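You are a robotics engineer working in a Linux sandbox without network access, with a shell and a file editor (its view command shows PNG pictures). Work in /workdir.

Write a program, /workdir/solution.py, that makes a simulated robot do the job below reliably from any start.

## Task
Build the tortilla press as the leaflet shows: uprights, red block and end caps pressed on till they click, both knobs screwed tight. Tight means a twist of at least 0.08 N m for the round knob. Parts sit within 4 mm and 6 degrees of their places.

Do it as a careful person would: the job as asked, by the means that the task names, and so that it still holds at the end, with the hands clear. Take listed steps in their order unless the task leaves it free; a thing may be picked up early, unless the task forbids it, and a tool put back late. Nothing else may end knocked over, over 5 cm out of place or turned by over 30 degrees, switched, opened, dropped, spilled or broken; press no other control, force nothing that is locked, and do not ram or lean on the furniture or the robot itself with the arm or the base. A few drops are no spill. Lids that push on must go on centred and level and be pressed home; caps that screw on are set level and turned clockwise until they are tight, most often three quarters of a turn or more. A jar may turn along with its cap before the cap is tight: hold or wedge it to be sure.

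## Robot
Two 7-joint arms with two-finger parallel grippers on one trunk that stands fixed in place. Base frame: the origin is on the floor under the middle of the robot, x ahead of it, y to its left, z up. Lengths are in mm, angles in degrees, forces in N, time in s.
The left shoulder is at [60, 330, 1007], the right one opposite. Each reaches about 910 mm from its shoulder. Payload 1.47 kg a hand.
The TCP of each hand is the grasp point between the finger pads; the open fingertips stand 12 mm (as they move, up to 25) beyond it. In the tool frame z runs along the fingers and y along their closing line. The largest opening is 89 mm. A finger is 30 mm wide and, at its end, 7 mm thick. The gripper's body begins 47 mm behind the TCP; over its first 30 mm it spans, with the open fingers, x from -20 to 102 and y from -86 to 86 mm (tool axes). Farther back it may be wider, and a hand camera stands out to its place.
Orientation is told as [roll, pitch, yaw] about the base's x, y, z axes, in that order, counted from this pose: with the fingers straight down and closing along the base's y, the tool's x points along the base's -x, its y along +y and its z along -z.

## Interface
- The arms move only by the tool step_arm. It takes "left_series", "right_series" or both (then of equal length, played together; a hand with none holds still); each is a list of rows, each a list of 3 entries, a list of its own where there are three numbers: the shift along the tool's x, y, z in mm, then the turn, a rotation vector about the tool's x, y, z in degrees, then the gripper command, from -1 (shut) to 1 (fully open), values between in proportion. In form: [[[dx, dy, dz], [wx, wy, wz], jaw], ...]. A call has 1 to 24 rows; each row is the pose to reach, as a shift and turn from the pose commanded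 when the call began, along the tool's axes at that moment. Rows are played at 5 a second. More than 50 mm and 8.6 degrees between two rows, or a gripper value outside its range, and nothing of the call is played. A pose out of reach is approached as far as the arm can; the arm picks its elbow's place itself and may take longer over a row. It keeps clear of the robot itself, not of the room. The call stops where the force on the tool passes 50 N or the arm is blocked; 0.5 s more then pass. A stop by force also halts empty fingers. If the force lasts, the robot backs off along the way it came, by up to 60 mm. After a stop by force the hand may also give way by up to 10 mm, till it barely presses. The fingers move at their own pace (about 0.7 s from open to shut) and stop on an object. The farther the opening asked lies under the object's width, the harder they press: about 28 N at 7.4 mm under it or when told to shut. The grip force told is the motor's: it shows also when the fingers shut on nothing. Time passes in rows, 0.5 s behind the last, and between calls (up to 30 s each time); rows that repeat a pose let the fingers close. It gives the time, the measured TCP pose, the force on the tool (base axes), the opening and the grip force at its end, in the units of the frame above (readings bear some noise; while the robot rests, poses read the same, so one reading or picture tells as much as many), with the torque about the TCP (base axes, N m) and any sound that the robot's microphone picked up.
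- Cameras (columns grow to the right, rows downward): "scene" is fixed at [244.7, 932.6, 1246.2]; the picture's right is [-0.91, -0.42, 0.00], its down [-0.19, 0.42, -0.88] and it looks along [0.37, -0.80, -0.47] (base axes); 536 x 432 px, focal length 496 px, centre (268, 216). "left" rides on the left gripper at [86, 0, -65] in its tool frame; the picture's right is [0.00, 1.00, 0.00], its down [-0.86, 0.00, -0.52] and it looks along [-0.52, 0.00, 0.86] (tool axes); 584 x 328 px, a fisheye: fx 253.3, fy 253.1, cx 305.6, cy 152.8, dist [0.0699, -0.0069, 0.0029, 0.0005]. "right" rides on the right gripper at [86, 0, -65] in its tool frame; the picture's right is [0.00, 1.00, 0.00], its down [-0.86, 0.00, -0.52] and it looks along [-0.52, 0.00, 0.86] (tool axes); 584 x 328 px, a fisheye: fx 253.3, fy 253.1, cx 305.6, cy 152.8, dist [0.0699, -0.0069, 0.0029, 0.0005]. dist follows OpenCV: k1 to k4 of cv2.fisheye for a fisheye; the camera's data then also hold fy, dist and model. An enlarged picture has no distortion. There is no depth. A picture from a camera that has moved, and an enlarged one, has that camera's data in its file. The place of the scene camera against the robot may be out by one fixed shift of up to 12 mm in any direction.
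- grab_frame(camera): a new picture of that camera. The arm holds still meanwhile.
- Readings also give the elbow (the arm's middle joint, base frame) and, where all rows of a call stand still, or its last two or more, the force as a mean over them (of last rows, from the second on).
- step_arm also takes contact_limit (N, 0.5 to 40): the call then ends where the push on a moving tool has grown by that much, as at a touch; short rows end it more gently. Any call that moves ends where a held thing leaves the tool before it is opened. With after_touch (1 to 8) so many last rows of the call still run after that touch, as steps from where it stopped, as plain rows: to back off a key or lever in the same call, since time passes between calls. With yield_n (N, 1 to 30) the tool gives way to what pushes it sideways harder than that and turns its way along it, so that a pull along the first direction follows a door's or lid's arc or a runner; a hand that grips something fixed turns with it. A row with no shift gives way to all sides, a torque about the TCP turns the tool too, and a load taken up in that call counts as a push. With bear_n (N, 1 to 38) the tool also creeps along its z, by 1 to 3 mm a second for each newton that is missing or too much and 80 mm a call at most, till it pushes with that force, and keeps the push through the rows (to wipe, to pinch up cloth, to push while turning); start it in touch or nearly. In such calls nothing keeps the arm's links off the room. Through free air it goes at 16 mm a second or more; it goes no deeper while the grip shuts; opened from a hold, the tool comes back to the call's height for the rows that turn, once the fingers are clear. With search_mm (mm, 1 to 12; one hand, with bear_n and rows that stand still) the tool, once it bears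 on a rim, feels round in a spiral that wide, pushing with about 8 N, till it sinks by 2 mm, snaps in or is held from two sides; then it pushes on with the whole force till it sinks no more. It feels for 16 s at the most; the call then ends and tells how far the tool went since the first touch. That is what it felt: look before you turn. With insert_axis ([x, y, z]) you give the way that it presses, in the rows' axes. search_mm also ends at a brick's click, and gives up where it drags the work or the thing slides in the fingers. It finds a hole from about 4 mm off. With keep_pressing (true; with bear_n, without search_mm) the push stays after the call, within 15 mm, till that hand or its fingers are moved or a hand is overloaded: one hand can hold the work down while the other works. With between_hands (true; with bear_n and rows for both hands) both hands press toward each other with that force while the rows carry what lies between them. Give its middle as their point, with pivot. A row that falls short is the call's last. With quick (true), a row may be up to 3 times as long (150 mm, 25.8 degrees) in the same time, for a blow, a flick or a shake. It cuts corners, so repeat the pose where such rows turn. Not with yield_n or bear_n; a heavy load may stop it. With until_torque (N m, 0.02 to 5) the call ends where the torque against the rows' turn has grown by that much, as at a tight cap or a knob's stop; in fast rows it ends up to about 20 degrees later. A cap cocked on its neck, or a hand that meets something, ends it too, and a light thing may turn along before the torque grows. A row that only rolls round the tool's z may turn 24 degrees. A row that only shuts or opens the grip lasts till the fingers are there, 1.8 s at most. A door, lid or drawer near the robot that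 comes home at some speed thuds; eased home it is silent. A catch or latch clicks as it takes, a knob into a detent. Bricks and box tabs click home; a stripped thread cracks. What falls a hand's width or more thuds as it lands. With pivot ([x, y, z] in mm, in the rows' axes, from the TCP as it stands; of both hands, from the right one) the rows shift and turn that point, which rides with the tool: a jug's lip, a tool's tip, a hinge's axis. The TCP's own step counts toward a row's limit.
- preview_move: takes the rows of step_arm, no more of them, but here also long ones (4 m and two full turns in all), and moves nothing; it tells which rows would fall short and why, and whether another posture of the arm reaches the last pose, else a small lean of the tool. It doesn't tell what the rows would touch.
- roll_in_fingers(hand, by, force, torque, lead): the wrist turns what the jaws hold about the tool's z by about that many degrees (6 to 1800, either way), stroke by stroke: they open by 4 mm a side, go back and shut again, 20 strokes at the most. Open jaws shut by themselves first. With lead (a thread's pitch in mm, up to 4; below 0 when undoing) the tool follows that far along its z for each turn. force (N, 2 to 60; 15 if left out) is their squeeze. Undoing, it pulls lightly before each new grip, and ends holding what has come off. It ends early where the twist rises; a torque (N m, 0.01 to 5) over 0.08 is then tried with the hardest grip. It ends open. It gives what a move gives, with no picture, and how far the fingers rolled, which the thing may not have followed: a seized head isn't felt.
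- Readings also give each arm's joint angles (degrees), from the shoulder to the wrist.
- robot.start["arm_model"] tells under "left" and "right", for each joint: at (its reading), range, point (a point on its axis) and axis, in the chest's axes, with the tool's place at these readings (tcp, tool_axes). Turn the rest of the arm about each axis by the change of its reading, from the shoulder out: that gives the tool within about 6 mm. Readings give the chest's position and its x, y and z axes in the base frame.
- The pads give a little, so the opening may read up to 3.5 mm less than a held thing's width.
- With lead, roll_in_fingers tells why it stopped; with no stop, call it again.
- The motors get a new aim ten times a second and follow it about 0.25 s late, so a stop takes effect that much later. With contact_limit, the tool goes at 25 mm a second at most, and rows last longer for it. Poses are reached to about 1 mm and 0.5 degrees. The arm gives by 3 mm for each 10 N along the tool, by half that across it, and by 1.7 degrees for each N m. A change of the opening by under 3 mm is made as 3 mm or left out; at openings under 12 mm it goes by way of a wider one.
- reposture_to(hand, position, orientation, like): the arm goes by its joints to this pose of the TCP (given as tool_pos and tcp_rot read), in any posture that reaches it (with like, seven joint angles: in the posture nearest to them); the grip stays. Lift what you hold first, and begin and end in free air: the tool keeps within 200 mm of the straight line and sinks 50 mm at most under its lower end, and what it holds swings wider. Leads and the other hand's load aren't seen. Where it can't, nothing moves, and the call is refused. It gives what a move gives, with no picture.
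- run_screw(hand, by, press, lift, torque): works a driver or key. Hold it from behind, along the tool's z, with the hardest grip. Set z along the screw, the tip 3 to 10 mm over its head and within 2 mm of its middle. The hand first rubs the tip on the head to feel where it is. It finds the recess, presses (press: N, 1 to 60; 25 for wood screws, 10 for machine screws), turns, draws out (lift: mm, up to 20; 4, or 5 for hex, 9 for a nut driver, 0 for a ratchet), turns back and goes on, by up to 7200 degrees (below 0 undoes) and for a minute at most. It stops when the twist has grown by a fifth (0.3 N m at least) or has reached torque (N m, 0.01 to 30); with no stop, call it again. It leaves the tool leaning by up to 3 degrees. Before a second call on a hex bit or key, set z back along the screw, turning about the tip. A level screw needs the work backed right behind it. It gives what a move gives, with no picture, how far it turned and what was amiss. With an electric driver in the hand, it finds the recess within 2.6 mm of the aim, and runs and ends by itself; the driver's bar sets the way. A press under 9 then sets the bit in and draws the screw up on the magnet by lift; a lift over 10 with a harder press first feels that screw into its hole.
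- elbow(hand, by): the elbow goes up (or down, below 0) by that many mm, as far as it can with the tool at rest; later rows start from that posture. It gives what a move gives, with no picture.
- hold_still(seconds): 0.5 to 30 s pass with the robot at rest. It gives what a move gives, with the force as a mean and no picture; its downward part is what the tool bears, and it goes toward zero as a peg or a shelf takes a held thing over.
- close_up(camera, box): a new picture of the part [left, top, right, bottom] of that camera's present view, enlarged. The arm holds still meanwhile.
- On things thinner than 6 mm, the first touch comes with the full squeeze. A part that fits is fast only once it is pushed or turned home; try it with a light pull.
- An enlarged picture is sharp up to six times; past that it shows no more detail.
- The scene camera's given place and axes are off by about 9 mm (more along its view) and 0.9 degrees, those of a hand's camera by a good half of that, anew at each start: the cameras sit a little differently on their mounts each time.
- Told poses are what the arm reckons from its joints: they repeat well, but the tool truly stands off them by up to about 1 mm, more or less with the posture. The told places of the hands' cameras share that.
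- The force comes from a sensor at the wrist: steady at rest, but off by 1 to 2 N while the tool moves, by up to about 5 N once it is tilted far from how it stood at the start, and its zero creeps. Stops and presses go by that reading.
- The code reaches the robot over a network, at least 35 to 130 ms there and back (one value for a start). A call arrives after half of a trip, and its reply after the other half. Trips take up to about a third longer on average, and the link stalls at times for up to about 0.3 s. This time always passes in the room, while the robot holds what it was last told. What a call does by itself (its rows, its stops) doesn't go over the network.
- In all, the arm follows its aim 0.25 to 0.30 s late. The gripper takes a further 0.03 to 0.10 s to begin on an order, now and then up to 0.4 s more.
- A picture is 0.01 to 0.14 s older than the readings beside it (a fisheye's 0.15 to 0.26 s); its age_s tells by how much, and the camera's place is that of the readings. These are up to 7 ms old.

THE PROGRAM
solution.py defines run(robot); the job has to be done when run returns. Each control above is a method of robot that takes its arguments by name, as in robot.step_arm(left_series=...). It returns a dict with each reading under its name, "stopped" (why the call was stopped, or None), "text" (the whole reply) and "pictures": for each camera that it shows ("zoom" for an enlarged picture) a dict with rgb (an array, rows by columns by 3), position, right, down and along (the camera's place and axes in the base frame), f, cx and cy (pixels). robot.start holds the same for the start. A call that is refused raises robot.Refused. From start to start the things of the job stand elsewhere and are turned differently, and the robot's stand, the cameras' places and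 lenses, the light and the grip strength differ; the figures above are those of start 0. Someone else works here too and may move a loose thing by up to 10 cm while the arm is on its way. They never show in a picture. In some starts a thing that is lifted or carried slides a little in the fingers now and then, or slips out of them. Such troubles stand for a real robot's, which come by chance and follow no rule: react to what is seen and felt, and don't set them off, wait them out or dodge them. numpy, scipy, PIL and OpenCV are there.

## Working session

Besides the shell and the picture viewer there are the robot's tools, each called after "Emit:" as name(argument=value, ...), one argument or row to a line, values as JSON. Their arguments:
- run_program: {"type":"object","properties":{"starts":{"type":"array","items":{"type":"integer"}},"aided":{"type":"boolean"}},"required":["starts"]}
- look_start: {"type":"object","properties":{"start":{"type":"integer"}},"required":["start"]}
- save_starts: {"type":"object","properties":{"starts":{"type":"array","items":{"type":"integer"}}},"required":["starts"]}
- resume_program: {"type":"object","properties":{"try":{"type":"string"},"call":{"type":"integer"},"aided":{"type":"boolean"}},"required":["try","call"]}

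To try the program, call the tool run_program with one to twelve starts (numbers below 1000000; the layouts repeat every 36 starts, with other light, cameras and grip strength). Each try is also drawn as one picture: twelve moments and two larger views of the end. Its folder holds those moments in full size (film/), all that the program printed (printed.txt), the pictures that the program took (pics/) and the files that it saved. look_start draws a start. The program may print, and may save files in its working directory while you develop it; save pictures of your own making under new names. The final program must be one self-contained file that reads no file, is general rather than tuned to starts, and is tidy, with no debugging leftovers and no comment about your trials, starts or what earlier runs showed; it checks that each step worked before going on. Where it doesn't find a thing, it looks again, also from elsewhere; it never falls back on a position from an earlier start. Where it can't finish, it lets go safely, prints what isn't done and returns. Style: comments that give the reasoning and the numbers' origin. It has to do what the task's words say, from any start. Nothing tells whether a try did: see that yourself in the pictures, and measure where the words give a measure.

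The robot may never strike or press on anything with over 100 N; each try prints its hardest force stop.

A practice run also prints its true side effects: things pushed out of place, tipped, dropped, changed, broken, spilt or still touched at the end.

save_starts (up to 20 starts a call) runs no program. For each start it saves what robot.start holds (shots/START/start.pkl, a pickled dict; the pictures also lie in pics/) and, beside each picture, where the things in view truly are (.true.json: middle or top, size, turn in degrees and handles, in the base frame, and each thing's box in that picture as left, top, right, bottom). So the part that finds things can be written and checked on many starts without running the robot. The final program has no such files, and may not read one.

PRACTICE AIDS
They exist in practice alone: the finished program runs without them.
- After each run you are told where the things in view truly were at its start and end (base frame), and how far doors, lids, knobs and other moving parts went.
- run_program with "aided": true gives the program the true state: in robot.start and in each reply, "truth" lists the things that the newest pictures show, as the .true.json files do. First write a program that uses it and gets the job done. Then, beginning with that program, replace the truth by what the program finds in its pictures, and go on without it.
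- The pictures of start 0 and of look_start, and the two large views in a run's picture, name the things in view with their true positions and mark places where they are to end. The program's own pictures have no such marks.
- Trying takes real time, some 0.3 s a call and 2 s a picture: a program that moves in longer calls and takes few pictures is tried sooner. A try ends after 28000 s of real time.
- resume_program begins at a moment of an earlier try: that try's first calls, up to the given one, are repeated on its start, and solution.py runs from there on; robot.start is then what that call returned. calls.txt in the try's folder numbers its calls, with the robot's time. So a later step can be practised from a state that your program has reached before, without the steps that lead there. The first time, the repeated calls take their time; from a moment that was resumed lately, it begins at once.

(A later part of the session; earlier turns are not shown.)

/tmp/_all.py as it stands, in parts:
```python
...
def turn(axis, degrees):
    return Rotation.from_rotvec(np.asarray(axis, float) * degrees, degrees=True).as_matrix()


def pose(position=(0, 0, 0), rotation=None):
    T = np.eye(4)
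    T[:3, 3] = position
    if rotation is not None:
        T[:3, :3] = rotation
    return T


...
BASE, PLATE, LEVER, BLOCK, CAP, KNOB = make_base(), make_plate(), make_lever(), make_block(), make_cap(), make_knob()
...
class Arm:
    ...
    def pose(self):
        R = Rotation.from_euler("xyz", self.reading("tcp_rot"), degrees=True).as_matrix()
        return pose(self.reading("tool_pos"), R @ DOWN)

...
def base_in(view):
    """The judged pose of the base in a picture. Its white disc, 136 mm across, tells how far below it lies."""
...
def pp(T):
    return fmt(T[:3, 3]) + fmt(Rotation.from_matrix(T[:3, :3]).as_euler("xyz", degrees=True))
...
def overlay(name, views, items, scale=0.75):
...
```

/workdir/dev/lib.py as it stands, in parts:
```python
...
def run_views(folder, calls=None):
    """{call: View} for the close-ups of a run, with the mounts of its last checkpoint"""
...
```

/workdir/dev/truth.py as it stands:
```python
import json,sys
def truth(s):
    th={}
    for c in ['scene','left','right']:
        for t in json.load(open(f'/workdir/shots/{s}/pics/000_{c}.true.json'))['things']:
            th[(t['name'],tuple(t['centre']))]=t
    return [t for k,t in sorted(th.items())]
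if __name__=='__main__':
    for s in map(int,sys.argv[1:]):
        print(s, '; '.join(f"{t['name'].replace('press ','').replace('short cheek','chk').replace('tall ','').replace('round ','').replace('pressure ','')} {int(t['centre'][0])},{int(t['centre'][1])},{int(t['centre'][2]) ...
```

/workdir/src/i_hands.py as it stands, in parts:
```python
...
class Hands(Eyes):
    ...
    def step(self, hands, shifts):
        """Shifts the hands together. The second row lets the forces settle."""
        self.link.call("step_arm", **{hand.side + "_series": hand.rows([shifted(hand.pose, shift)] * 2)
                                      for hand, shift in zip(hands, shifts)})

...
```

View /tmp/m.jpg

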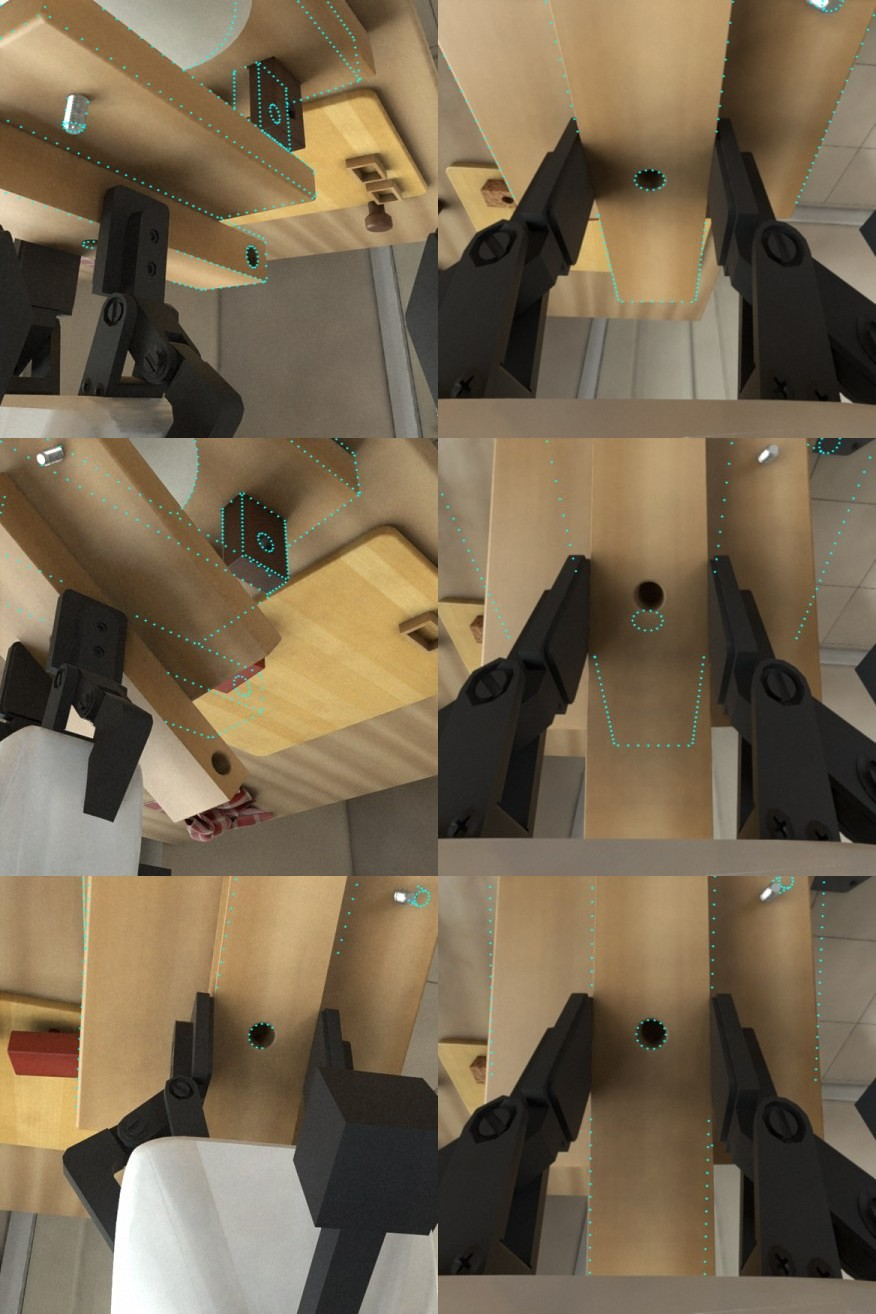

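```bash
cd /workdir; dev/lg 029 15 2000 150 | sed -n '/checkpoint.*the first post/,/checkpoint.*taken plate/p' | grep -v "^unwind\|slid" | tail -28; echo ------; dev/lg 029 11 2000 170 | sed -n '/checkpoint.*the second post/,/checkpoint.*the plate t/p' | grep -v "^unwind\|advance" | head -40
```

```text
 advance 8 [0.6 -0.7 10.5] [0.1 -0.2 0.3] [-1.6 -0.5 4.2] False
 advance 0 [0.5 -0.8 10] [0 -0.3 0.4] [-0.2 -0.9 0.3] True
 feel in None [-5.5 -0.1 -10 0 -0.1 0] [-3 4.1 7.9]
 advance 14 [0 -0.2 13.8] [0.2 -0.1 0.1] [0.2 -0.1 0.3] False
 advance -4 [0.4 0.3 1.1] [0.1 -0.1 0] [0.2 -0.2 0.6] True
 squeeze [0.2 -0.2 0.6] ([551.4 -37.1 890.5]) 0
 squeeze [0.8 -0.2 2] ([551.4 -37.1 890.5]) 0
 squeeze [0.2 0.2 4.9] ([552.3 -37.3 890.2]) 0
 squeeze [0.4 0.4 5.7] ([551.9 -37.4 890.2]) 0
 squeeze [0.4 1 8.3] ([552.7 -37.3 890.1]) 0
 squeeze [0.2 1.3 9.6] ([553.3 -37.4 890.1]) 0
 squeeze [0.6 1.3 11.9] ([553.8 -37.2 889.9]) 0
 squeeze [0 1.7 13.5] ([554 -37.4 889.6]) 0
 squeeze [0.1 1 14.7] ([553.9 -37.3 889.5]) 0
 squeeze [-5.6 3.8 18] ([551.7 -36.9 889]) 1
 ease ([-2.2 1.1 12.4])
 ease ([1 -1.2 8.9])
 ease ([0.9 -0.8 6.1])
 ease ([1.4 -1.3 4.8])
 ease ([0.6 -0.3 4.1])
 ease ([0.9 -0.8 2.9])
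 ease ([1.3 -1 2.1])
== checkpoint 543 the second post t = 952.80 MB 361 cpu 244 04:27
plan plate left 2.22 [694.7 416.2 798.1][-179.5 -0.1 0.3] 60.00 True
 flat 0.81 0.80 [0 0.1 -0.1 0.2 0 0]
 pick fit 0.81 [0 -1.6 -0.2 -0.4 0.1 -0.1]
 grip 44.00 44 [0 0.8 0.1 -0.1 -0.1 0]
== checkpoint 555 taken plate t = 969.80 MB 361 cpu 244 04:27
------
== checkpoint 587 the second post t = 1012.40 MB 365 cpu 277 04:29
plan plate left 2.60 [627.4 254.4 797.6][179.8 -0.3 -75.3] 60.00 True
 flat 0.84 0.85 [0.1 0 -0.1 -0.1 -0.3 -0.1]
 pick fit 0.84 [-0.9 -0.8 -0.1 0.3 -0.3 0.3]
 grip 43.90 44 [0.3 0.7 -0.5 -0.1 -0.3 0.3]
== checkpoint 599 taken plate t = 1026.50 MB 365 cpu 278 04:29
 watch 0.68 [635.9 -164.3 933.5][180 30 -60] [1.1 0.3 0.5 0.2 0.5 0.3]
 slid 0.73 0.75 [0.1 3 -2.6 -1.3 1.2 1.1]
 compare [0.3 0.7 -0.2 -0.5 0.3 0.1] 0.70 host [-1 -0.4 1.1 0.1 -0.1 0.4] 0.22 cam ([0 2 -0.7 -0.3 0 0])
TROUBLE the plate the press is not where it was
 press [-3.7 -5.2 -0.1 -0.2 0.1 1.1] 0.83 1
== checkpoint 619 taken plate t = 1059.20 MB 365 cpu 284 04:31
 watch 0.67 [423.7 -141.8 933.3][-180 30 -135] [1.1 0.3 0.5 0.2 0.5 0.3]
 slid 0.18 0.26 [-0.5 -5.4 -9.5 14 -0.9 0.1]
 compare [-3.6 -0.5 10.4 0 -15.3 -0.4] 0.28 host [-0.2 1.4 0.1 -0.1 0 -0.2] 0.66 cam ([-0.6 0.3 -1.5 -0.1 -0.1 0])
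TROUBLE the plate the plate does not sit in the fingers as it should
 press [0 1.4 1 0.1 0.1 0] 0.84 1
== checkpoint 636 taken plate t = 1090.30 MB 365 cpu 290 04:32
 watch 0.89 [496.4 -200.9 1028.7][-180 30 -105] [1.1 0.3 0.5 0.2 0.5 0.3]
 slid 0.31 0.89 [-0.8 -2.6 -8.5 29.9 -2.8 -0.4]
 compare [-14.9 0.7 8.4 0.2 -33 0.1] 0.73 host [0 0 0 0 0 0] 0.00 cam ([-0.3 0 -0.6 0 0.2 -0.2])
TROUBLE the plate the press is not where it was
 press [-0.2 0 -0.1 0 0.1 0] 0.84 1
 put down [0.4 -0.9 26.8 -0.3 0.4 0] [0.1 -0.1 -3.9]
inspect plate 2 0.74 [627.3 253.1 751.4][-0.3 -0.2 -75.4] (10.65 0.64)
plan plate left 2.60 [624.7 264 797.8][179.7 -0.2 -75.4] 60.00 True
travel: short (1.49 0.53) [-54.1 88.2 111.5 95.8 -85 110.8 -32.2]
 flat 0.85 0.85 [0 0 -0.2 -0.1 -0.3 0]
 pick fit 0.85 [-1.1 -0.4 -0.3 0.3 -0.4 0.2]
 grip 43.90 44 [-0.2 -0.1 -0.4 0 0.2 -0.1]
== checkpoint 684 taken plate t = 1168.80 MB 365 cpu 298 04:34
 watch 0.97 [424 -140.4 934.7][-180 30 -135] [1.2 0.3 0.5 0.2 0.5 0.3]
 slid 0.63 0.63 [-0.6 -3.2 -1.3 -1.3 0.2 -0.7]
 compare [1.6 1 -0.6 -0.5 0.6 0] 0.68 host [-0.8 1.9 0.3 0 0 0.1] 0.80 cam ([0.9 2.2 -2 -0.1 0.2 -0.2])
 slid 0.65 0.65 [-0.8 -3.2 -0.4 -0.7 -0.3 -0.6]
 compare [1.3 0.9 -0.7 -0.5 0.6 -0.1] 0.71 host [-1.3 1.6 1.5 0.1 -0.1 0.3] 0.85 cam ([0.1 1.9 -2.3 -0.2 0.4 -0.1])
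 press [0.9 1.7 -0.2 0 -0.1 0.5] 0.70 1
 measure plate 0.76 [0.1 -0.7 1.2][0.1 -0.4 -0.4] 0.76
 errors [0 0.1 0.5 0 -1.3 1.6]
== checkpoint 718 the plate t = 1220.60 MB 365 cpu 304 04:35
```

```bash
cd /workdir; dev/lg 029 13 2000 150 | sed -n '/checkpoint.*taken post/,/checkpoint.*the first post/p' | grep -v "^unwind\|slid" | head -90
```

```text
== checkpoint 446 taken post t = 741.60 MB 367 cpu 207 04:21
 watch 0.66 [520.2 -55.2 860.2][180 30 105] [0.5 0.6 0.9 0.7 0.9 1.5]
 compare [0.2 0.5 0.1 0.2 0.2 -0.6] 0.94 host [0.4 -0.9 1.4 0.3 -0.1 -0.3] 0.86 cam ([0.4 0.9 0.6 -0.1 0 0.4])
 compare [-0.1 0.2 0.1 0.3 0.3 -1] 0.93 host [0.8 -0.9 1.4 0.2 -0.2 -0.5] 0.86 cam ([1.2 0.9 0.5 -0.1 -0.1 0.4])
 advance 14.50 [-0.3 0 14] [0.1 -0.2 0.5] [-0.1 -0.1 -0.3] False
 advance 12.50 [-0.4 0.4 13.5] [-0.4 -0.2 0] [0 -0.1 0] False
 advance 8 [0.2 0.3 9.9] [0.2 -0.1 0.1] [-1.7 -0.4 4.6] False
 advance 0 [0.3 0.5 9.8] [0.3 -0.1 0.1] [-0.2 -0.1 0.8] True
 feel in None [-2.8 -1 -9.6 0.3 -0.3 -1.1] [-0.5 4.6 4.8]
 advance 14 [0.1 0.4 13.7] [-0.2 0.2 0.4] [0.3 0 0.2] False
 advance -4 [-0.1 0.1 -3.4] [-0.2 0.2 -0.1] [0.2 -0.2 0.2] False
 squeeze [0.2 -0.2 0.2] ([555.2 -184.7 883.9]) 0
 squeeze [0.2 -0.1 0.9] ([555.4 -184.5 882.8]) 0
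 squeeze [-1 -0.6 4.3] ([555.5 -184.6 882.8]) 0
 squeeze [-1.9 -0.9 6.1] ([555.6 -184.6 882.8]) 0
 squeeze [-2.2 -1.6 9.1] ([555.5 -184.6 882.8]) 0
 squeeze [-2.3 -1.3 10.1] ([555.1 -185.3 882.6]) 0
 squeeze [-3.5 -1.3 13.7] ([555.3 -185.5 882.6]) 0
 squeeze [-3.2 -1.6 15] ([555 -185.5 882.5]) 0
 squeeze [-4.1 -2.1 18] ([555.1 -185.6 882.5]) 0
 squeeze [-4.7 -2.5 20] ([555.3 -185.7 882.5]) 0
 squeeze [-4.6 -2.6 22.6] ([554.9 -186.3 882.3]) 0
 squeeze [-4.3 -3.4 23.3] ([554.3 -187.3 881.8]) 0
 squeeze [-4.3 -3.4 24.2] ([553.7 -188 880.8]) 0
 squeeze [-3.7 -2.1 24.7] ([553.9 -187.6 880.1]) 0
 squeeze [-1.9 -2.2 24.5] ([553.7 -187.8 879]) 0
 squeeze [-1.9 -1.5 24.9] ([553.8 -187.6 878.1]) 0
 squeeze [-1.9 -1.4 24.5] ([553.5 -187.7 876.6]) 0
 squeeze [-1.8 -1.6 24.7] ([553.6 -187.6 874.7]) 0
 squeeze [-1.7 -0.5 25] ([553.3 -187.6 873.2]) 0
 squeeze [-1.4 -0.5 24.9] ([553 -187.9 872.2]) 0
 squeeze [-1.1 -0.4 25] ([553 -187.9 870.8]) 0
 squeeze [-1.2 -0.5 25] ([553 -187.8 869.7]) 0
 squeeze [-0.4 -0.9 24.6] ([552.7 -187.7 867.3]) 0
 squeeze [-1.2 -0.3 25] ([552.7 -187.7 866.3]) 0
 squeeze [-0.3 -0.9 24.7] ([552.5 -187.8 865.1]) 0
 squeeze [-0.8 0.7 24.8] ([552.5 -187.6 863]) 0
 ease ([1.5 0.6 18])
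 ease ([4 1.3 11.2])
 ease ([2.8 1.1 9.3])
 ease ([1.8 0 7])
 ease ([2 0.8 5.3])
 ease ([1.7 0.8 4.3])
 ease ([0.9 0.2 3.9])
 ease ([1.6 -0.4 3.1])
TROUBLE the first post the post did not click
 press [-0.6 -2.6 1.3 -0.2 -0.1 -1.4] 0.85 1
inspect post 3 0.86 [510.8 -272.6 757.7][94.1 -88.4 55.6] (110.05 135.28)
plan post right 3.79 [518.7 -276.5 777.5][-177.8 -45.1 148.2] 34.00 True
 flat 0.91 0.90 [-0.2 0 0.4 -0.9 -0.9 -0.1]
 pick fit 0.91 [-0.4 1.6 -0.1 1.3 -0.8 0.1]
 grip 18.00 18 [0.6 0.5 0.3 0.1 0.1 0.1]
== checkpoint 547 taken post t = 893.00 MB 367 cpu 225 04:25
 watch 0.80 [455.7 -161.6 904.3][180 15 165] [0.8 1.5 0.8 2.4 0.7 2.6]
 compare [-1.2 0.5 -1.2 -0.3 -0.5 0] 0.97 host [-0.6 1.1 0 0.1 0 0.1] 0.81 cam ([0.9 0.8 -0.8 -0.2 -0.2 0.1])
 compare [-1.3 0.3 -1 -0.2 -0.5 0] 0.95 host [-0.3 1.4 0 0.1 0 0] 0.83 cam ([1.1 1.2 -0.3 -0.1 -0.1 0.1])
 advance 14.50 [-0.1 -0.2 14.4] [0.1 0 0.2] [-0.2 0.1 -0.2] False
 advance 12.50 [0.1 -0.2 11.9] [0.1 0 0.1] [0 0 -0.2] False
 advance 8 [-0.1 -0.2 8.7] [0.1 0 0.1] [0.1 0.1 -0.3] False
 advance 0 [-0.2 0.1 0.2] [0.1 0 -0.3] [0 0 -0.1] False
 advance 14 [-0.4 0 15] [-0.2 -0.1 0.2] [0 0 0] False
 advance -4 [-1.1 0.2 5.1] [-0.2 -0.1 0.2] [-0.2 0.2 0.5] True
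 squeeze [-0.2 0.2 0.5] ([551.9 -186 894.1]) 0
 squeeze [-0.2 1.1 2.4] ([551.8 -186.4 894.1]) 0
 squeeze [-0.3 1.7 4.1] ([551.6 -185.4 893.4]) 0
 squeeze [-0.2 2.2 4.9] ([551.7 -184.5 892.8]) 0
 squeeze [-0.2 2.8 6.2] ([552 -183.1 892.1]) 0
 squeeze [0 -0.1 0.5] ([551.1 -185.8 886.7]) 0
 squeeze [0.1 -0.2 0.4] ([551 -185.3 884.6]) 0
 squeeze [0 -0.1 0.2] ([550.9 -185.3 883.3]) 0
 squeeze [0 -0.1 0.1] ([551.3 -185.5 881.8]) 0
 squeeze [-0.1 -0.1 0.5] ([551.4 -185.6 879.8]) 0
 squeeze [0.1 0 0.4] ([551.4 -186.1 878.4]) 0
 squeeze [0 -0.1 0.4] ([551.5 -185.9 877.4]) 0
 squeeze [0 -0.2 0.2] ([551.4 -185.8 875.2]) 0
 squeeze [0.2 0 0.5] ([551.4 -185.9 873.9]) 0
 squeeze [0.3 -0.1 0.1] ([551.3 -185.9 872.9]) 0
 squeeze [0 -0.1 0.3] ([551.4 -185.8 870.5]) 0
 squeeze [0.3 -0.2 0.3] ([551.5 -185.7 869.7]) 0
 squeeze [0.1 -0.1 0.6] ([551.5 -185.6 868]) 0
 squeeze [0.1 -0.1 0.5] ([551.4 -185.7 866.9]) 0
 squeeze [0.2 0 0.3] ([551.2 -185.7 864.5]) 0
 squeeze [0.1 -0.1 0.7] ([551.5 -185.8 863.4]) 0
 squeeze [-0.1 0.1 0.5] ([551.4 -185.8 862.2]) 0
 squeeze [0.2 -0.1 0.4] ([551.4 -186 860.3]) 0
 squeeze [0.2 0 0.6] ([551 -185.7 859.4]) 0
 squeeze [0.1 -0.1 0.2] ([551.3 -186.1 857.2]) 0
 squeeze [0.2 0.1 0.5] ([551.1 -186 856.1]) 0
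TROUBLE the first post the post did not click
 press [-0.2 0.2 0.2 0 0 0] 0.84 1
```

```bash
cd /workdir; dev/lg 029 13 2000 150 | sed -n '/checkpoint.*547 taken post/,/checkpoint.*the first post/p' | grep -v "^unwind\|slid\|squeeze\|ease" | tail -22; echo; for s in 0 8 10 11 13 15 21; do echo "-- $s"; dev/lg 029 $s 3000 150 | grep -E "taken (post|cheek|block)|feel in|advance 0 |advance -4|TROUBLE|^plan (post|cheek)" | sed 's/ MB.*//; s/== checkpoint//' | sed -n '1,/taken block/p' | cut -c1-110; done | head -120
```

```text
 advance 0 [-0.2 0.1 0.2] [0.1 0 -0.3] [0 0 -0.1] False
 advance 14 [-0.4 0 15] [-0.2 -0.1 0.2] [0 0 0] False
 advance -4 [-1.1 0.2 5.1] [-0.2 -0.1 0.2] [-0.2 0.2 0.5] True
TROUBLE the first post the post did not click
 press [-0.2 0.2 0.2 0 0 0] 0.84 1
inspect post 2 0.76 [555.8 -210.6 792.6][100.3 -89.1 146.7] (28.63 91.10)
plan post left 3.95 [571.8 -171.9 812.3][-178.7 -45.2 -113.9] 34.00 True
 flat 0.89 0.90 [0.3 -0.6 -1.3 -0.8 -1.8 -0.1]
 pick fit 0.89 [-1.1 2.2 -1.3 0.6 0.7 0.7]
 grip 18.00 18 [0.1 -1.1 0.2 0.1 0 0]
== checkpoint 637 taken post t = 1019.30 MB 367 cpu 239 04:29
REFUSED reposture_to it found no way there; nothing moved
 watch 0.68 [621.5 -257.1 904.4][180 15 -45] [0.8 1.6 1 1.9 0.6 2.5]
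 compare [-1.8 0.1 0.7 0 0 -0.2] 0.93 host [-1.7 0.4 -1.8 0.1 0.3 0.2] 0.77 cam ([-1.1 -1.1 0.4 -0.1 0.4 0])
 compare [-1.8 -0.2 1.7 0.2 -0.2 0.1] 0.91 host [-1.9 0.2 -1.6 0.1 0.3 0.4] 0.80 cam ([0.5 -0.5 -1.3 0 0 0.2])
 advance 14.50 [0.4 -0.2 14.2] [0.4 0.1 -0.5] [0.1 -0.1 -0.2] False
 advance 12.50 [0 -0.1 13.1] [-0.4 -0.2 0.1] [0.1 -0.2 0.1] False
 advance 8 [0 0.3 8] [-0.1 0.3 0] [-0.1 -0.1 0] False
 advance 0 [0.1 0 -0.3] [0 0.1 -0.1] [-0.1 -2 0.1] False
 advance 14 [0.1 0.8 14.4] [0.2 -0.1 0.2] [0.4 0.2 0.7] False
 advance -4 [0.3 0.4 1.2] [0.1 -0.1 -0.3] [-0.1 0 0.9] True
== checkpoint 691 the first post t = 1092.70 MB 367 cpu 243 04:31

-- 0
plan cheek left 5.70 [475.3 426.9 778.8][-169.5 -34.1 -147.5] 52.00 True
 316 taken cheek t = 489.70
 advance 0 [0.3 0.4 -0.2] [0.3 0.1 0.1] [2.3 0.6 1.3] False
 advance -4 [0.6 0.7 0] [0 0.1 -0.1] [0.3 -0.1 0.6] True
plan cheek left 11.03 [599 331.1 783.7][177.6 0.2 -84.2] 52.00 [612.2 310.7 761.3][90 0 -60]
plan cheek left 4.63 [594.8 300.3 781.6][-179 -45.1 29.5] 52.00 True
 393 taken cheek t = 615.20
 advance 0 [-0.1 -0.8 8.7] [0.2 -0.2 0] [-0.3 -0.2 -0.2] True
 feel in None [-4.3 1.2 -12.2 0 -1.7 1.5] [0.6 -5.8 7.3]
 advance -4 [0.4 0.6 0.3] [-0.2 -0.2 0] [0.2 0.3 0.3] True
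plan post right 13.13 [728.4 -138.6 778.6][-179.9 -15 -5.5] 52.00 [574.2 24.2 785.4][90 0 150]
plan post left 10.54 [575.5 23.6 807.3][-177.2 -0.4 60.8] 52.00 [574.2 24.2 785.4][90 0 -60]
plan post left 4.59 [566.7 18.9 804.8][178.6 45.7 -150.9] 52.00 True
 514 taken post t = 868.50
 advance 0 [0.3 -0.6 10.6] [0 -0.3 0.4] [-0.2 0.6 0.9] True
 feel in stopped in row 3 (left hand): it sank and bears again, or is held from two sides; the commanded pose 
 advance -4 [0.6 0.1 0.8] [0 0 -0.1] [0.2 -0.1 -0.2] True
TROUBLE the second post no hand can take the post
TROUBLE the second post no hand can take the post
TROUBLE the second post no hand can take the post
TROUBLE the second post no hand can take the post
TROUBLE the second post no hand can take the post
TROUBLE the second post no hand can take the post
-- 8
plan cheek left 7.00 [551 313.4 780.4][179 -45.4 -152.4] 52.00 True
 272 taken cheek t = 419.20
 advance 0 [-0.1 -0.3 0.9] [-0.1 -0.1 0] [-0.1 -0.1 0.1] False
 advance -4 [-0.2 0.2 0.8] [-0.2 0.2 0.1] [-0.3 0.2 0.5] True
plan cheek left 13.83 [452.2 368.1 780.4][152.5 12 79.6] 52.00 [573.5 313.3 759.5][90 0 0]
plan cheek left 4.40 [573.9 291 780.2][-179.3 -45.4 89.4] 52.00 True
 367 taken cheek t = 559.00
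 advance 0 [-0.2 -0.1 -0.3] [-0.1 -0.1 -0.4] [-0.1 0.5 0] False
 advance -4 [0.1 0.6 0.9] [-0.1 -0.1 0] [0.1 0.6 0] True
plan post right 13.98 [773.7 -385.3 782.3][-177.7 -30.3 46.2] 52.00 [540.3 -390.5 759.3][90 0 180]
plan post right 5.26 [541.9 -380.5 780.3][175.7 -44.4 -86.9] 52.00 True
 459 taken post t = 718.80
 advance 0 [-0.1 0 0.2] [0.1 0.2 0] [-0.2 -0.2 0.1] False
 advance -4 [0.2 0.6 1] [0.2 0.1 0.1] [0 0.3 0.7] True
plan post right 22.28 [866 -242.6 771.9][178.9 -44.3 -21.1] 52.00 [573.6 -18.1 783.4][90 0 120]
plan post left 10.70 [573.4 -19.4 807.2][-178.4 -0.2 29.9] 52.00 [573.6 -18.1 783.4][90 0 -60]
plan post left 4.25 [565.9 -22.8 804.7][177.7 45.2 -152.1] 52.00 True
 576 taken post t = 944.30
 advance 0 [0.1 0 9.3] [0.3 0.2 0.4] [-1.8 1.5 1.6] True
 feel in stopped in row 3 (left hand): it sank and bears again, or is held from two sides; the commanded pose 
 advance -4 [-0.1 0.2 -0.4] [-0.1 0.1 0.1] [0.2 -0.1 0.9] True
 740 taken block t = 1187.20
-- 10
plan cheek left 6.95 [414 470.7 774.7][151.1 -47.1 2.7] 52.00 True
 320 taken cheek t = 564.00
 advance 0 [-0.1 0.4 0.4] [-0.2 0.1 0.1] [0.3 -0.2 0.6] False
 advance -4 [0.5 0.5 1.8] [0.1 0.1 0.1] [-0.3 -0.2 0.9] True
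TROUBLE the second cheek no hand can take the cheek
TROUBLE the second cheek no hand can take the cheek
TROUBLE the second cheek no hand can take the cheek
TROUBLE the second cheek no hand can take the cheek
TROUBLE the second cheek no hand can take the cheek
TROUBLE the second cheek no hand can take the cheek
-- 11
plan cheek left 4.26 [374.7 122.6 779.1][-168.1 -33.8 -156.2] 52.00 True
 300 taken cheek t = 534.30
 advance 0 [-0.2 0.1 0.2] [0 0 0] [0.9 1.6 1] False
 advance -4 [-0.4 0.4 3.4] [0.2 0.2 0.3] [-0.1 0 0.2] True
plan cheek left 10.88 [442.5 328 776.3][167.2 3.2 12.8] 52.00 [509.6 259.1 759.4][90 0 0]
plan cheek right 4.44 [510.1 249.2 780.8][-178.1 -46 89.3] 52.00 True
 392 taken cheek t = 684.50
 advance 0 [-0.3 -0.3 9.9] [-0.1 -0.1 0.1] [-1.2 -0.2 0.6] True
 feel in None [-7.6 -2.3 -4.6 0 -0.3 1.7] [3.7 -7.9 11.3]
 advance -4 [-0.5 0.8 1.1] [0 0.3 -0.2] [0 -0.5 0.2] True
plan post right 4.05 [723.2 -442.8 770.4][-171.7 -53.9 27.2] 52.00 True
 446 taken post t = 776.30
 advance 0 [0.1 -0.3 0.4] [0.3 -0.1 0.3] [0.1 -0.4 0.1] False
 advance -4 [0.1 0.6 1.4] [0 -0.1 0.2] [-0.3 0.2 0.8] True
plan post right 13.56 [576.1 -327.6 769.8][-179.9 0.3 -10] 52.00 [538.1 -120.5 781.4][90 0 -150]
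plan post left 6.96 [534.4 -110 801.4][176.9 -45.2 -57.6] 52.00 True
 530 taken post t = 932.40
 advance 0 [-0.1 -0.3 0.6] [-0.2 -0.5 -0.1] [0.4 -1.1 0.9] False
 advance -4 [0.1 0.1 0.8] [0.1 -0.2 0.3] [0 0.2 0] True
TROUBLE the plate the press is not where it was
TROUBLE the plate the plate does not sit in the fingers as it should
TROUBLE the plate the press is not where it was
 780 taken block t = 1320.80
-- 13
plan cheek right 3.94 [494.8 129 781.5][-179.9 -44.2 86.9] 52.00 True
 284 taken cheek t = 471.70
 advance 0 [0 0.2 0.2] [-0.4 0 0.3] [1.8 0.2 0.4] False
 advance -4 [-0.1 0.2 2.9] [0.2 -0.1 0.1] [-0.3 0.1 0.8] True
plan cheek left 15.98 [449.6 243.8 787.1][179.2 0.5 -125.9] 68.00 [448.3 158 758.6][90 0 0]
plan cheek right 3.86 [449.2 137.8 780.8][-178.6 -45.9 89.1] 52.00 True
 386 taken cheek t = 646.70
 advance 0 [0.2 -0.1 -0.8] [0.1 0.3 -0.2] [0.5 0 0.5] False
 advance -4 [0.1 0.5 2.7] [0.1 -0.2 0.1] [-0.1 -0.2 0.6] True
plan post right 0.55 [702.7 -362.4 824.8][179.9 0 -79.1] 34.00 True
 446 taken post t = 741.60
 advance 0 [0.3 0.5 9.8] [0.3 -0.1 0.1] [-0.2 -0.1 0.8] True
 feel in None [-2.8 -1 -9.6 0.3 -0.3 -1.1] [-0.5 4.6 4.8]
 advance -4 [-0.1 0.1 -3.4] [-0.2 0.2 -0.1] [0.2 -0.2 0.2] False
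TROUBLE the first post the post did not click
plan post right 3.79 [518.7 -276.5 777.5][-177.8 -45.1 148.2] 34.00 True
 547 taken post t = 893.00
 advance 0 [-0.2 0.1 0.2] [0.1 0 -0.3] [0 0 -0.1] False
 advance -4 [-1.1 0.2 5.1] [-0.2 -0.1 0.2] [-0.2 0.2 0.5] True
TROUBLE the first post the post did not click
plan post left 3.95 [571.8 -171.9 812.3][-178.7 -45.2 -113.9] 34.00 True
 637 taken post t = 1019.30
 advance 0 [0.1 0 -0.3] [0 0.1 -0.1] [-0.1 -2 0.1] False
 advance -4 [0.3 0.4 1.2] [0.1 -0.1 -0.3] [-0.1 0 0.9] True
plan post right 5.62 [753 -438.4 771.1][178.4 -45 -26] 52.00 True
 703 taken post t = 1111.60
 advance 0 [0.2 0 0.2] [0.1 0.2 -0.2] [-0.2 -0.2 0.1] False
 advance -4 [-0.5 0.9 1.2] [0.1 0 -0.1] [-0.3 0.3 0.4] True
TROUBLE the plate is not where it was
 902 taken block t = 1410.20
-- 15
plan cheek left 4.88 [477.2 351.8 781.4][176.5 -44.3 -74.1] 52.00 True
 315 taken cheek t = 521.30
 advance 0 [0 0.3 -0.3] [-0.2 0 0.1] [0.2 0.3 0.2] False
 advance -4 [-0.4 0.1 0.6] [-0.1 0 0] [-0.4 -0.3 1.4] True
plan cheek left 7.04 [458.2 455.8 776.3][156 -49.1 84.1] 52.00 True
 367 taken cheek t = 609.80
```

```bash
cd /workdir; f=runs/029_start13/calls_log.txt; sed -n '461,482p' $f | grep -v preview | sed 's/q=\[[^]]*\]//; s/step_arm //' | cut -c1-260; echo ...; sed -n '563,590p' $f | grep -v preview | sed 's/q=\[[^]]*\]//; s/step_arm //'| cut -c1-230; grep -n heard $f | sed 's/{.*||//' | cut -c1-140 | head -20
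```

```text
#461 t=762.6 {'right_series': 3, 'contact_limit': 8} r p=[555.1, -185.9, 849.9] r=[0.0, -0.6, 82.2] F=[0.5, -0.3, -1.2] M=[0.05, 0.09, 0.02] o=18.0 g=27.8 
#462 t=763.7 {'right_series': 2, 'contact_limit': 8} r p=[555.5, -185.8, 849.4] r=[0.0, -0.1, 81.7] F=[0.6, -0.3, -0.9] M=[0.03, 0.1, 0.01] o=18.0 g=28.0 
#463 t=765.4 {'right_series': 5, 'contact_limit': 8} r p=[555.3, -186.4, 845.8] r=[0.1, -0.7, 81.8] F=[-1.1, -0.6, 3.7] M=[0.09, 0.18, 0.04] o=18.0 g=28.0 
#464 t=766.9 {'right_series': 9, 'contact_limit': 8} r p=[555.5, -186.5, 845.7] r=[0.2, -0.8, 81.8] F=[0.4, -0.3, -0.1] M=[0.07, 0.09, 0.04] o=18.0 g=28.1  || stopped in row 5 (right hand): the force on the tool changed by as much as was asked; the commanded p
#465 t=786.0 {'right_series': 3, 'bear_n': 9, 'search_mm': 3, 'insert_axis': [0.01, -0.0, 1.0]} r p=[552.2, -187.2, 826.3] r=[0.0, -0.8, 80.6] F=[-0.5, 4.6, 4.8] M=[0.19, 0.14, 0.37] o=18.4 g=27.7  || the right tool went since the first touch: [-3.4, -1.1, -0.
#466 t=787.4 {'right_series': 1} r p=[552.1, -187.5, 826.3] r=[0.0, -0.8, 80.8] F=[0.4, -0.2, -0.8] M=[0.02, 0.07, 0.01] o=28.8 g=0.1 
#467 t=788.9 {'right_series': 4} r p=[552.2, -191.2, 859.8] r=[0.1, -0.4, 80.3] F=[0.4, -0.2, -0.9] M=[0.03, 0.07, 0.01] o=28.8 g=0.0 
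#469 t=790.0 {'right_series': 2} r p=[554.8, -185.1, 917.0] r=[0.2, -0.2, 83.0] F=[0.4, -0.1, -1.2] M=[0.0, 0.07, 0.01] o=18.0 g=27.8 
#470 t=793.5 {'right_series': 14, 'contact_limit': 4} r p=[555.5, -184.9, 901.0] r=[0.2, 0.2, 83.5] F=[0.7, -0.1, -1.0] M=[0.01, 0.12, 0.01] o=18.0 g=28.3 
#471 t=797.1 {'right_series': 15, 'contact_limit': 4} r p=[555.2, -184.7, 883.9] r=[0.2, 0.2, 83.0] F=[0.6, -0.3, -1.0] M=[0.03, 0.09, 0.01] o=18.0 g=27.8 
#472 t=798.2 {'right_series': 2} r p=[555.4, -184.5, 882.8] r=[0.2, 0.1, 83.0] F=[0.6, -0.2, -0.3] M=[0.02, 0.08, 0.01] o=18.0 g=27.8 
#473 t=799.2 {'right_series': 2} r p=[555.5, -184.6, 882.8] r=[0.3, 0.1, 83.0] F=[-0.6, -0.7, 3.1] M=[0.01, 0.2, 0.02] o=18.0 g=28.1 
#474 t=800.3 {'right_series': 2} r p=[555.6, -184.6, 882.8] r=[0.3, 0.1, 83.0] F=[-1.5, -1.0, 4.9] M=[0.04, 0.24, 0.04] o=18.0 g=28.1 
#475 t=801.3 {'right_series': 2} r p=[555.5, -184.6, 882.8] r=[0.2, 0.1, 83.0] F=[-1.8, -1.7, 7.9] M=[0.0, 0.28, 0.04] o=18.0 g=28.0 
#476 t=802.4 {'right_series': 2} r p=[555.1, -185.3, 882.6] r=[0.1, -0.3, 83.0] F=[-1.9, -1.4, 8.9] M=[0.08, 0.28, 0.05] o=18.0 g=28.0 
#477 t=803.4 {'right_series': 2} r p=[555.3, -185.5, 882.6] r=[0.2, -0.4, 83.1] F=[-3.1, -1.4, 12.5] M=[0.09, 0.36, 0.07] o=18.0 g=27.9 
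#478 t=804.5 {'right_series': 2} r p=[555.0, -185.5, 882.5] r=[0.0, -0.4, 83.1] F=[-2.8, -1.7, 13.8] M=[0.09, 0.36, 0.06] o=18.0 g=27.2 
#479 t=805.5 {'right_series': 2} r p=[555.1, -185.6, 882.5] r=[0.0, -0.5, 83.1] F=[-3.7, -2.2, 16.8] M=[0.09, 0.42, 0.07] o=18.0 g=28.1 
#480 t=806.6 {'right_series': 2} r p=[555.3, -185.7, 882.5] r=[0.1, -0.5, 83.1] F=[-4.3, -2.6, 18.8] M=[0.12, 0.44, 0.07] o=18.0 g=28.4 
#481 t=807.6 {'right_series': 2} r p=[554.9, -186.3, 882.3] r=[-0.1, -0.7, 83.1] F=[-4.2, -2.7, 21.4] M=[0.16, 0.43, 0.08] o=18.0 g=28.0 
#482 t=808.6 {'right_series': 2} r p=[554.3, -187.3, 881.8] r=[-0.3, -0.6, 83.0] F=[-3.9, -3.5, 22.1] M=[0.1, 0.32, 0.06] o=18.0 g=27.6 
...
#564 t=915.8 {'right_series': 2} r p=[548.5, -206.3, 845.2] r=[-0.2, -44.8, 81.8] F=[0.8, -0.2, -1.0] M=[0.07, 0.07, 0.08] o=18.0 g=28.1 
#565 t=916.9 hold_still {'seconds': 0.5}
#566 t=916.9 close_up {'camera': 'left', 'box': [251, 158, 367, 174]}
#567 t=916.9 close_up {'camera': 'right', 'box': [203, 109, 419, 125]}
#569 t=922.3 {'left_series': 21} l p=[359.9, 470.2, 1029.1] r=[-0.2, -0.1, 90.0] F=[0.4, 1.2, -0.1] M=[-0.19, 0.05, -0.04] o=88.9 g=0.1 
#570 t=923.8 {'right_series': 4, 'contact_limit': 8} r p=[548.4, -206.0, 841.1] r=[-0.1, -44.8, 81.8] F=[0.6, 0.0, -1.2] M=[0.07, 0.07, 0.07] o=18.0 g=28.3 
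#571 t=924.8 {'right_series': 2, 'contact_limit': 8} r p=[548.3, -206.2, 838.6] r=[-0.1, -44.8, 81.7] F=[0.8, -0.1, -1.2] M=[0.08, 0.09, 0.1] o=18.0 g=28.2 
#572 t=926.3 {'right_series': 4, 'contact_limit': 8} r p=[548.4, -206.0, 835.4] r=[-0.1, -44.8, 81.7] F=[0.9, 0.0, -1.3] M=[0.08, 0.08, 0.09] o=18.0 g=27.5 
#573 t=928.5 {'right_series': 8, 'contact_limit': 8} r p=[548.7, -206.0, 826.9] r=[-0.1, -44.8, 81.3] F=[0.8, -0.1, -1.1] M=[0.08, 0.09, 0.09] o=18.0 g=28.2 
#574 t=929.6 {'right_series': 1} r p=[548.7, -206.0, 827.1] r=[-0.1, -44.7, 81.3] F=[0.9, -0.1, -0.7] M=[0.08, 0.09, 0.1] o=28.8 g=0.0 
#575 t=931.0 {'right_series': 4} r p=[544.3, -231.7, 852.6] r=[-0.2, -44.7, 81.2] F=[0.9, -0.1, -1.0] M=[0.11, 0.1, 0.1] o=28.8 g=0.1 
#577 t=933.6 {'right_series': 9} r p=[552.0, -186.7, 918.5] r=[-0.1, 0.4, 81.8] F=[0.9, -0.1, -1.0] M=[0.01, 0.16, 0.0] o=18.0 g=28.2 
#578 t=937.6 {'right_series': 13, 'contact_limit': 4} r p=[551.6, -186.7, 904.0] r=[-0.1, 0.3, 81.8] F=[0.9, -0.1, -1.0] M=[0.02, 0.15, 0.01] o=18.0 g=27.7 
#579 t=940.6 {'right_series': 16, 'contact_limit': 4} r p=[551.9, -186.0, 894.1] r=[-0.1, 0.3, 81.8] F=[0.7, 0.1, -0.5] M=[0.04, 0.13, 0.01] o=18.0 g=27.8  || stopped in row 12 (right hand): the force on the tool changed by as muc
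#580 t=941.7 {'right_series': 2} r p=[551.8, -186.4, 894.1] r=[-0.1, 0.3, 81.8] F=[0.7, 1.0, 1.4] M=[-0.02, 0.17, 0.0] o=18.0 g=27.6 
#581 t=942.8 {'right_series': 2} r p=[551.6, -185.4, 893.4] r=[-0.1, 0.1, 81.8] F=[0.6, 1.6, 3.1] M=[0.1, 0.14, 0.01] o=18.0 g=27.3 
#582 t=943.8 {'right_series': 2} r p=[551.7, -184.5, 892.8] r=[-0.2, 0.1, 81.9] F=[0.7, 2.1, 3.9] M=[0.1, 0.15, 0.01] o=18.0 g=27.5 
#583 t=944.9 {'right_series': 2} r p=[552.0, -183.1, 892.1] r=[-0.3, 0.0, 81.9] F=[0.7, 2.7, 5.2] M=[0.16, 0.16, 0.01] o=18.0 g=27.4 
#584 t=945.9 {'right_series': 2} r p=[551.1, -185.8, 886.7] r=[-0.1, 0.3, 81.8] F=[0.9, -0.2, -0.5] M=[0.04, 0.13, 0.0] o=18.0 g=27.7 
#585 t=947.8 {'right_series': 2} r p=[551.0, -185.3, 884.6] r=[-0.1, 0.3, 81.8] F=[1.0, -0.3, -0.6] M=[0.0, 0.15, 0.01] o=18.0 g=27.6 
#586 t=948.8 {'right_series': 2} r p=[550.9, -185.3, 883.3] r=[-0.1, 0.3, 81.8] F=[0.9, -0.2, -0.8] M=[0.01, 0.15, 0.0] o=18.0 g=28.2 
#587 t=949.8 {'right_series': 2} r p=[551.3, -185.5, 881.8] r=[-0.1, 0.3, 81.8] F=[0.9, -0.2, -0.9] M=[0.01, 0.16, 0.0] o=18.0 g=27.3 
#588 t=950.9 {'right_series': 2} r p=[551.4, -185.6, 879.8] r=[-0.1, 0.3, 81.8] F=[0.8, -0.2, -0.5] M=[0.0, 0.14, 0.01] o=17.6 g=27.9 
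#589 t=951.9 {'right_series': 2} r p=[551.4, -186.1, 878.4] r=[-0.1, 0.3, 81.8] F=[1.0, -0.1, -0.6] M=[-0.03, 0.15, 0.01] o=17.6 g=27.7 
#590 t=953.0 {'right_series': 2} r p=[551.5, -185.9, 877.4] r=[-0.1, 0.3, 81.8] F=[0.9, -0.2, -0.6] M=[0.0, 0.13, 0.01] o=17.6 g=28.0 
330:#330 t=543.3 step_arm  heard: snap
427:#427 t=712.4 step_arm  heard: snap
683:#683 t=1084.5 step_arm  heard: snap
741:#741 t=1177.2 step_arm  heard: snap
934:#934 t=1460.0 step_arm  heard: snap
1084:#1084 t=1675.5 step_arm  heard: snap
1154:#1154 t=1765.5 step_arm  heard: snap
```

```bash
cd /workdir; dev/lg 029 4 3000 170 | grep -v "^unwind" | cut -c1-150 | awk 'NR<=50 || /checkpoint|work place|drag|base at|find press|TROUBLE/' | head -90
```

```text
 tips (0.46 0.33) (-2.43 -1.53 3.98 0.26 0.42 -0.85)
 tips (0.97 0.83) (-0.82 1.02 1.62 0.23 0.12 0.07)
calibrate left [570.5 37.5 791.9][0 0.1 107.1] (0.75 0.61) (-5.43 9.00 -8.29 -0.74 1.25 -2.13)
 tips (0.98 0.78) (1.29 0.23 0.46 0.06 -0.24 0.04)
 tips (0.98 0.78) (1.35 0.18 0.48 0.03 -0.25 0.04)
calibrate right [573 36.6 774.7][0 0.1 104.8] (0.90 0.60) (0.47 -3.16 1.35 0.37 -0.19 -0.05)
travel: short (17.24 4.81) [61.1 70.1 -105.9 70.7 75.6 110.6 175.1]
inspect lever 4 0.47 [500.8 -435.3 759][25.7 -0.1 -17.9] (1.79 9.25)
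inspect lever 4 0.45 [477.6 -433.5 762.9][5.5 -0.4 -18] (7.14 9.63)
inspect lever 4 0.48 [464.3 -420.9 761.5][-4.2 -0.1 -17.9] (13.28 0.07)
inspect lever 3 0.36 [463 716.3 772.7][10.1 -3 1.2] (1.88 1.71)
inspect lever 3 0.32 [380.4 168 762.4][-92.2 0.5 83.1] (38.24 171.09)
inspect lever 3 0.38 [387.1 677.9 762.9][-87.9 0.2 -87.9] (99.30 125.67)
inspect lever 3 0.40 [463.7 502 766.2][14.6 -0.9 0.4] (151.33 88.80)
inspect lever 3 0.34 [393 657.6 768.5][-11.6 0.3 -88] (2.45 4.67)
inspect long pin 2 0.73 [566.3 -193.6 760.4][-93.1 -87.2 -90.2] (1.34 1.97)
inspect short pin 2 0.71 [563.3 -247.5 760.6][-99.4 -87.9 -83.9] (1.55 2.59)
inspect post 3 0.29 [771 -127.9 760.6][90.7 -14.4 -22.1] (12.11 11.30)
inspect post 5 0.54 [770.6 -128.8 757.2][87.3 -2.2 -23.4] (1.96 5.43)
travel: short (16.78 5.00) [61.2 69.6 -105.2 70.4 74.8 110.3 175.3]
inspect post 3 0.45 [735.7 -266 772.6][90.2 33.2 -2.5] (9.42 74.90)
inspect post 5 0.53 [433.3 435.8 767.4][86.4 -11.1 -2.6] (18.43 177.84)
inspect cheek 3 0.50 [495.1 331.2 763.2][85.3 -18.8 156] (5.20 18.94)
inspect cheek 5 0.62 [492.2 334.4 762.9][92.5 2.5 158.8] (43.29 119.02)
inspect cheek 5 0.66 [431.3 415.4 767.8][89.3 1.4 -2.1] (4.74 1.96)
inspect block 2 0.85 [417.4 311 766.1][-0.8 1 -152.2] (12.61 179.81)
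inspect knob 2 0.72 [451 504.3 758.7][7 3 27.9] (7.42 8.26)
inspect knob 3 0.48 [817.5 308.5 760.9][81 0.1 -24.3] (7.81 60.69)
inspect knob 3 0.50 [837.5 295.9 762.8][73.5 -2.8 -88] (14.72 121.37)
inspect knob 5 0.51 [892.5 546.4 751.6][-13.8 -10.8 -19.3] (35.32 172.53)
inspect knob 3 0.49 [836.2 298 758.3][63.8 -10 -81.6] (36.85 116.32)
inspect knob 2 0.76 [861.7 98 767.1][87 -15.3 -59.3] (33.08 115.09)
inspect cap 5 0.91 [471.9 -188.2 760.9][150.5 -89.8 26] (13.58 179.38)
inspect cap 2 0.89 [468.8 -242.2 760.9][-128.1 -89.7 -55] (0.89 3.92)
== checkpoint 1440 finding the kit t = 2440.60 MB 373 cpu 840 04:59
work place [556.1 30 783.3][0 0 -90]
 press [-5.8 -2.8 -0.4 0.1 0 0.3] 0.31 9
find press 0.54 [-84.5 12.2 6.9 0.2 0.3 1.5] (0.80 0.39 0.39 0.38) (0.54 0.21 0.22 0.18 0.12)
 press [-0.5 1.8 -12.5 0.5 -0.3 -1.9] 0.81 5
drag right 32 51 None 48.80 [0.3 2.4 -5.8]
base at [581.5 47.7 774.8][0 -0.1 -9.5] 0.91
 press [2.6 4.7 15.1 0.1 0.3 2.3] 0.94 4
drag left 23 23 None 0.00 [-9.9 1.6 19.5]
base at [582.8 29.8 789.8][0 0 -74.6] 0.16
find press 0.26 [-3.1 20.1 -3.8 0 0 57.9] (0.64 0.39 0.37 0.37) (0.26 0.21 0.20 0.19 0.13)
find press 0.28 [248.8 -223.6 -5.5 0 -0.2 -8.3] (0.59 0.54 0.49 0.48) (0.22 0.28 0.28 0.25 0.14)
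TROUBLE setting the base straight the base is nowhere to be seen
 press [-7.5 -1.8 -0.3 0 0 0.4] 0.13 9
find press 0.27 [-4.6 20.5 -2.7 0 -0.2 57.6] (0.64 0.40 0.38 0.35) (0.27 0.21 0.19 0.19 0.14)
find press 0.30 [212.5 -223 -7.4 0.2 -0.1 -15.9] (0.59 0.53 0.49 0.49) (0.24 0.26 0.22 0.30 0.16)
TROUBLE setting the base straight the base is nowhere to be seen
find press 0.26 [-4.5 20.6 -3.1 0.1 -0.1 57.6] (0.64 0.40 0.38 0.35) (0.26 0.21 0.21 0.17 0.14)
find press 0.30 [211.2 -220.8 -6.7 -0.1 0 -16.4] (0.59 0.54 0.49 0.49) (0.24 0.27 0.30 0.23 0.15)
TROUBLE setting the base straight the base is nowhere to be seen
find press 0.25 [-2.8 20.5 -4.2 0 0 57.9] (0.63 0.39 0.37 0.37) (0.25 0.21 0.22 0.22 0.14)
find press 0.29 [237.7 -246.8 -8 0 0 -12.5] (0.58 0.53 0.49 0.48) (0.21 0.29 0.23 0.27 0.15)
TROUBLE setting the base straight the base is nowhere to be seen
find press 0.25 [-2.8 20.7 -4.6 0 0 58] (0.64 0.39 0.37 0.37) (0.25 0.21 0.21 0.22 0.13)
find press 0.28 [211.8 -222.3 -6.5 0.3 0 -15.3] (0.60 0.54 0.50 0.49) (0.23 0.27 0.22 0.28 0.15)
TROUBLE setting the base straight the base is nowhere to be seen
find press 0.26 [-3.3 20.5 -3.6 0 -0.1 57.9] (0.64 0.39 0.37 0.37) (0.26 0.21 0.22 0.19 0.13)
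find press 0.26 [211.1 -224.1 -6.5 -0.3 -0.2 -16.6] (0.59 0.54 0.49 0.49) (0.23 0.25 0.26 0.20 0.15)
TROUBLE setting the base straight the base is nowhere to be seen
```

```bash
cd /workdir; for s in 0 4 8 10 11 13 15 21; do echo "$s: $(grep -E '^calibrate' runs/029_start$s/log.txt | sed 's/calibrate //' | tr '\n' ' ' | cut -c1-230)"; done; head -15 runs/029_start4/views.txt | tr '\n' ';'; ls /tmp/*.py | tr '\n' ' '
```

```text
0: left [651.8 66.2 775.8][0 0 76.1] (0.90 0.60) (2.55 -5.18 -5.82 0.08 -0.20 -0.12) right [651.3 66.3 774.7][0 0 75.9] (0.90 0.62) (-3.48 2.51 -12.04 0.29 0.18 -0.59) 
4: left [570.5 37.5 791.9][0 0.1 107.1] (0.75 0.61) (-5.43 9.00 -8.29 -0.74 1.25 -2.13) right [573 36.6 774.7][0 0.1 104.8] (0.90 0.60) (0.47 -3.16 1.35 0.37 -0.19 -0.05) 
8: left [649.7 -14.5 774.4][0 -0.1 36.9] (0.93 0.60) (-0.92 5.14 2.14 0.40 -0.55 0.09) right [649.6 -14.2 774.4][0 -0.1 36.9] (0.93 0.60) (-2.71 5.73 4.68 0.52 0.23 -0.54) 
10: left [557.4 15 773.4][0 0 -50] (0.90 0.62) (1.41 1.41 -12.13 -0.12 0.31 0.05) right [556.3 13.6 775.1][0 0 -49.9] (0.93 0.64) (2.23 -3.84 -5.25 0.28 -0.40 -0.26) 
11: left [547.8 -128.4 774.3][0 0 90.8] (0.91 0.62) (2.29 2.19 1.70 -0.06 -0.46 -0.18) right [549.1 -129.1 775][0 0.1 90.7] (0.91 0.59) (-1.32 -0.14 -13.09 0.03 0.16 0.30) 
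13: left [521.8 -118.9 772.9][0 0 -119.8] (0.91 0.59) (-5.72 1.77 0.75 -0.34 0.41 0.94) right [523.4 -120.1 774.8][0 0 -120.1] (0.89 0.59) (-2.43 0.03 0.09 0.42 -0.75 0.53) 
15: left [668.7 83 775.3][0 -0.1 6] (0.87 0.56) (7.46 4.39 14.28 -0.15 -0.01 -0.23) right [668.7 82.7 775][0 -0.1 6] (0.91 0.59) (0.18 0.22 -2.73 0.29 -0.24 -0.35) 
21: left [462 -4.9 773.8][0 0 159.5] (0.89 0.60) (2.00 -1.36 2.39 0.15 0.59 -0.21) right [460.9 -6.3 774.5][0 0 159.4] (0.93 0.59) (2.49 -2.12 5.83 -0.13 0.12 0.08) 
1 left 88.8;2 right 88.8;12 left 88.8;13 left 88.8;17 left 88.8;18 left 88.8;22 left 88.8;26 left 88.8;32 right 88.8;33 right 88.8;37 right 88.8;38 right 88.8;42 right 88.8;46 right 88.8;52 left 88.8;/tmp/_all.py /tmp/d.py /tmp/e.py /tmp/e1.py /tmp/mem.py /tmp/t.py /tmp/t2.py /tmp/t3.py 
```

```bash
cd /workdir; cat > dev/t_cal.py <<'E'
exec(open('/workdir/dev/lib.py').read())
def cal_views(folder):
    calls=[int(l.split()[0]) for l in open(folder+'/views.txt')][:14]
    V=run_views(folder,calls); V=[V[c] for c in calls]
    for v in V: v.camera=v.told.copy()
    return V
if __name__=='__main__':
  for s in (4,):
    V=cal_views(f'runs/029_start{s}')
    for v in V[:2]: q,T=base_in(v); print(q,pp(T))
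    T=pose((572,37,774),turn(Z,105))
    overlay('/tmp/a.jpg',[V[2],V[4],V[6],V[7]],[(BASE,T)],0.55)
E
python3 dev/t_cal.py
```

```text
0.8866654980665385 [561.4 34.3 776.6][0.3 0.4 104.5]
0.9384884562775269 [577.3 37.5 778.8][-0.5 0 104.8]
```

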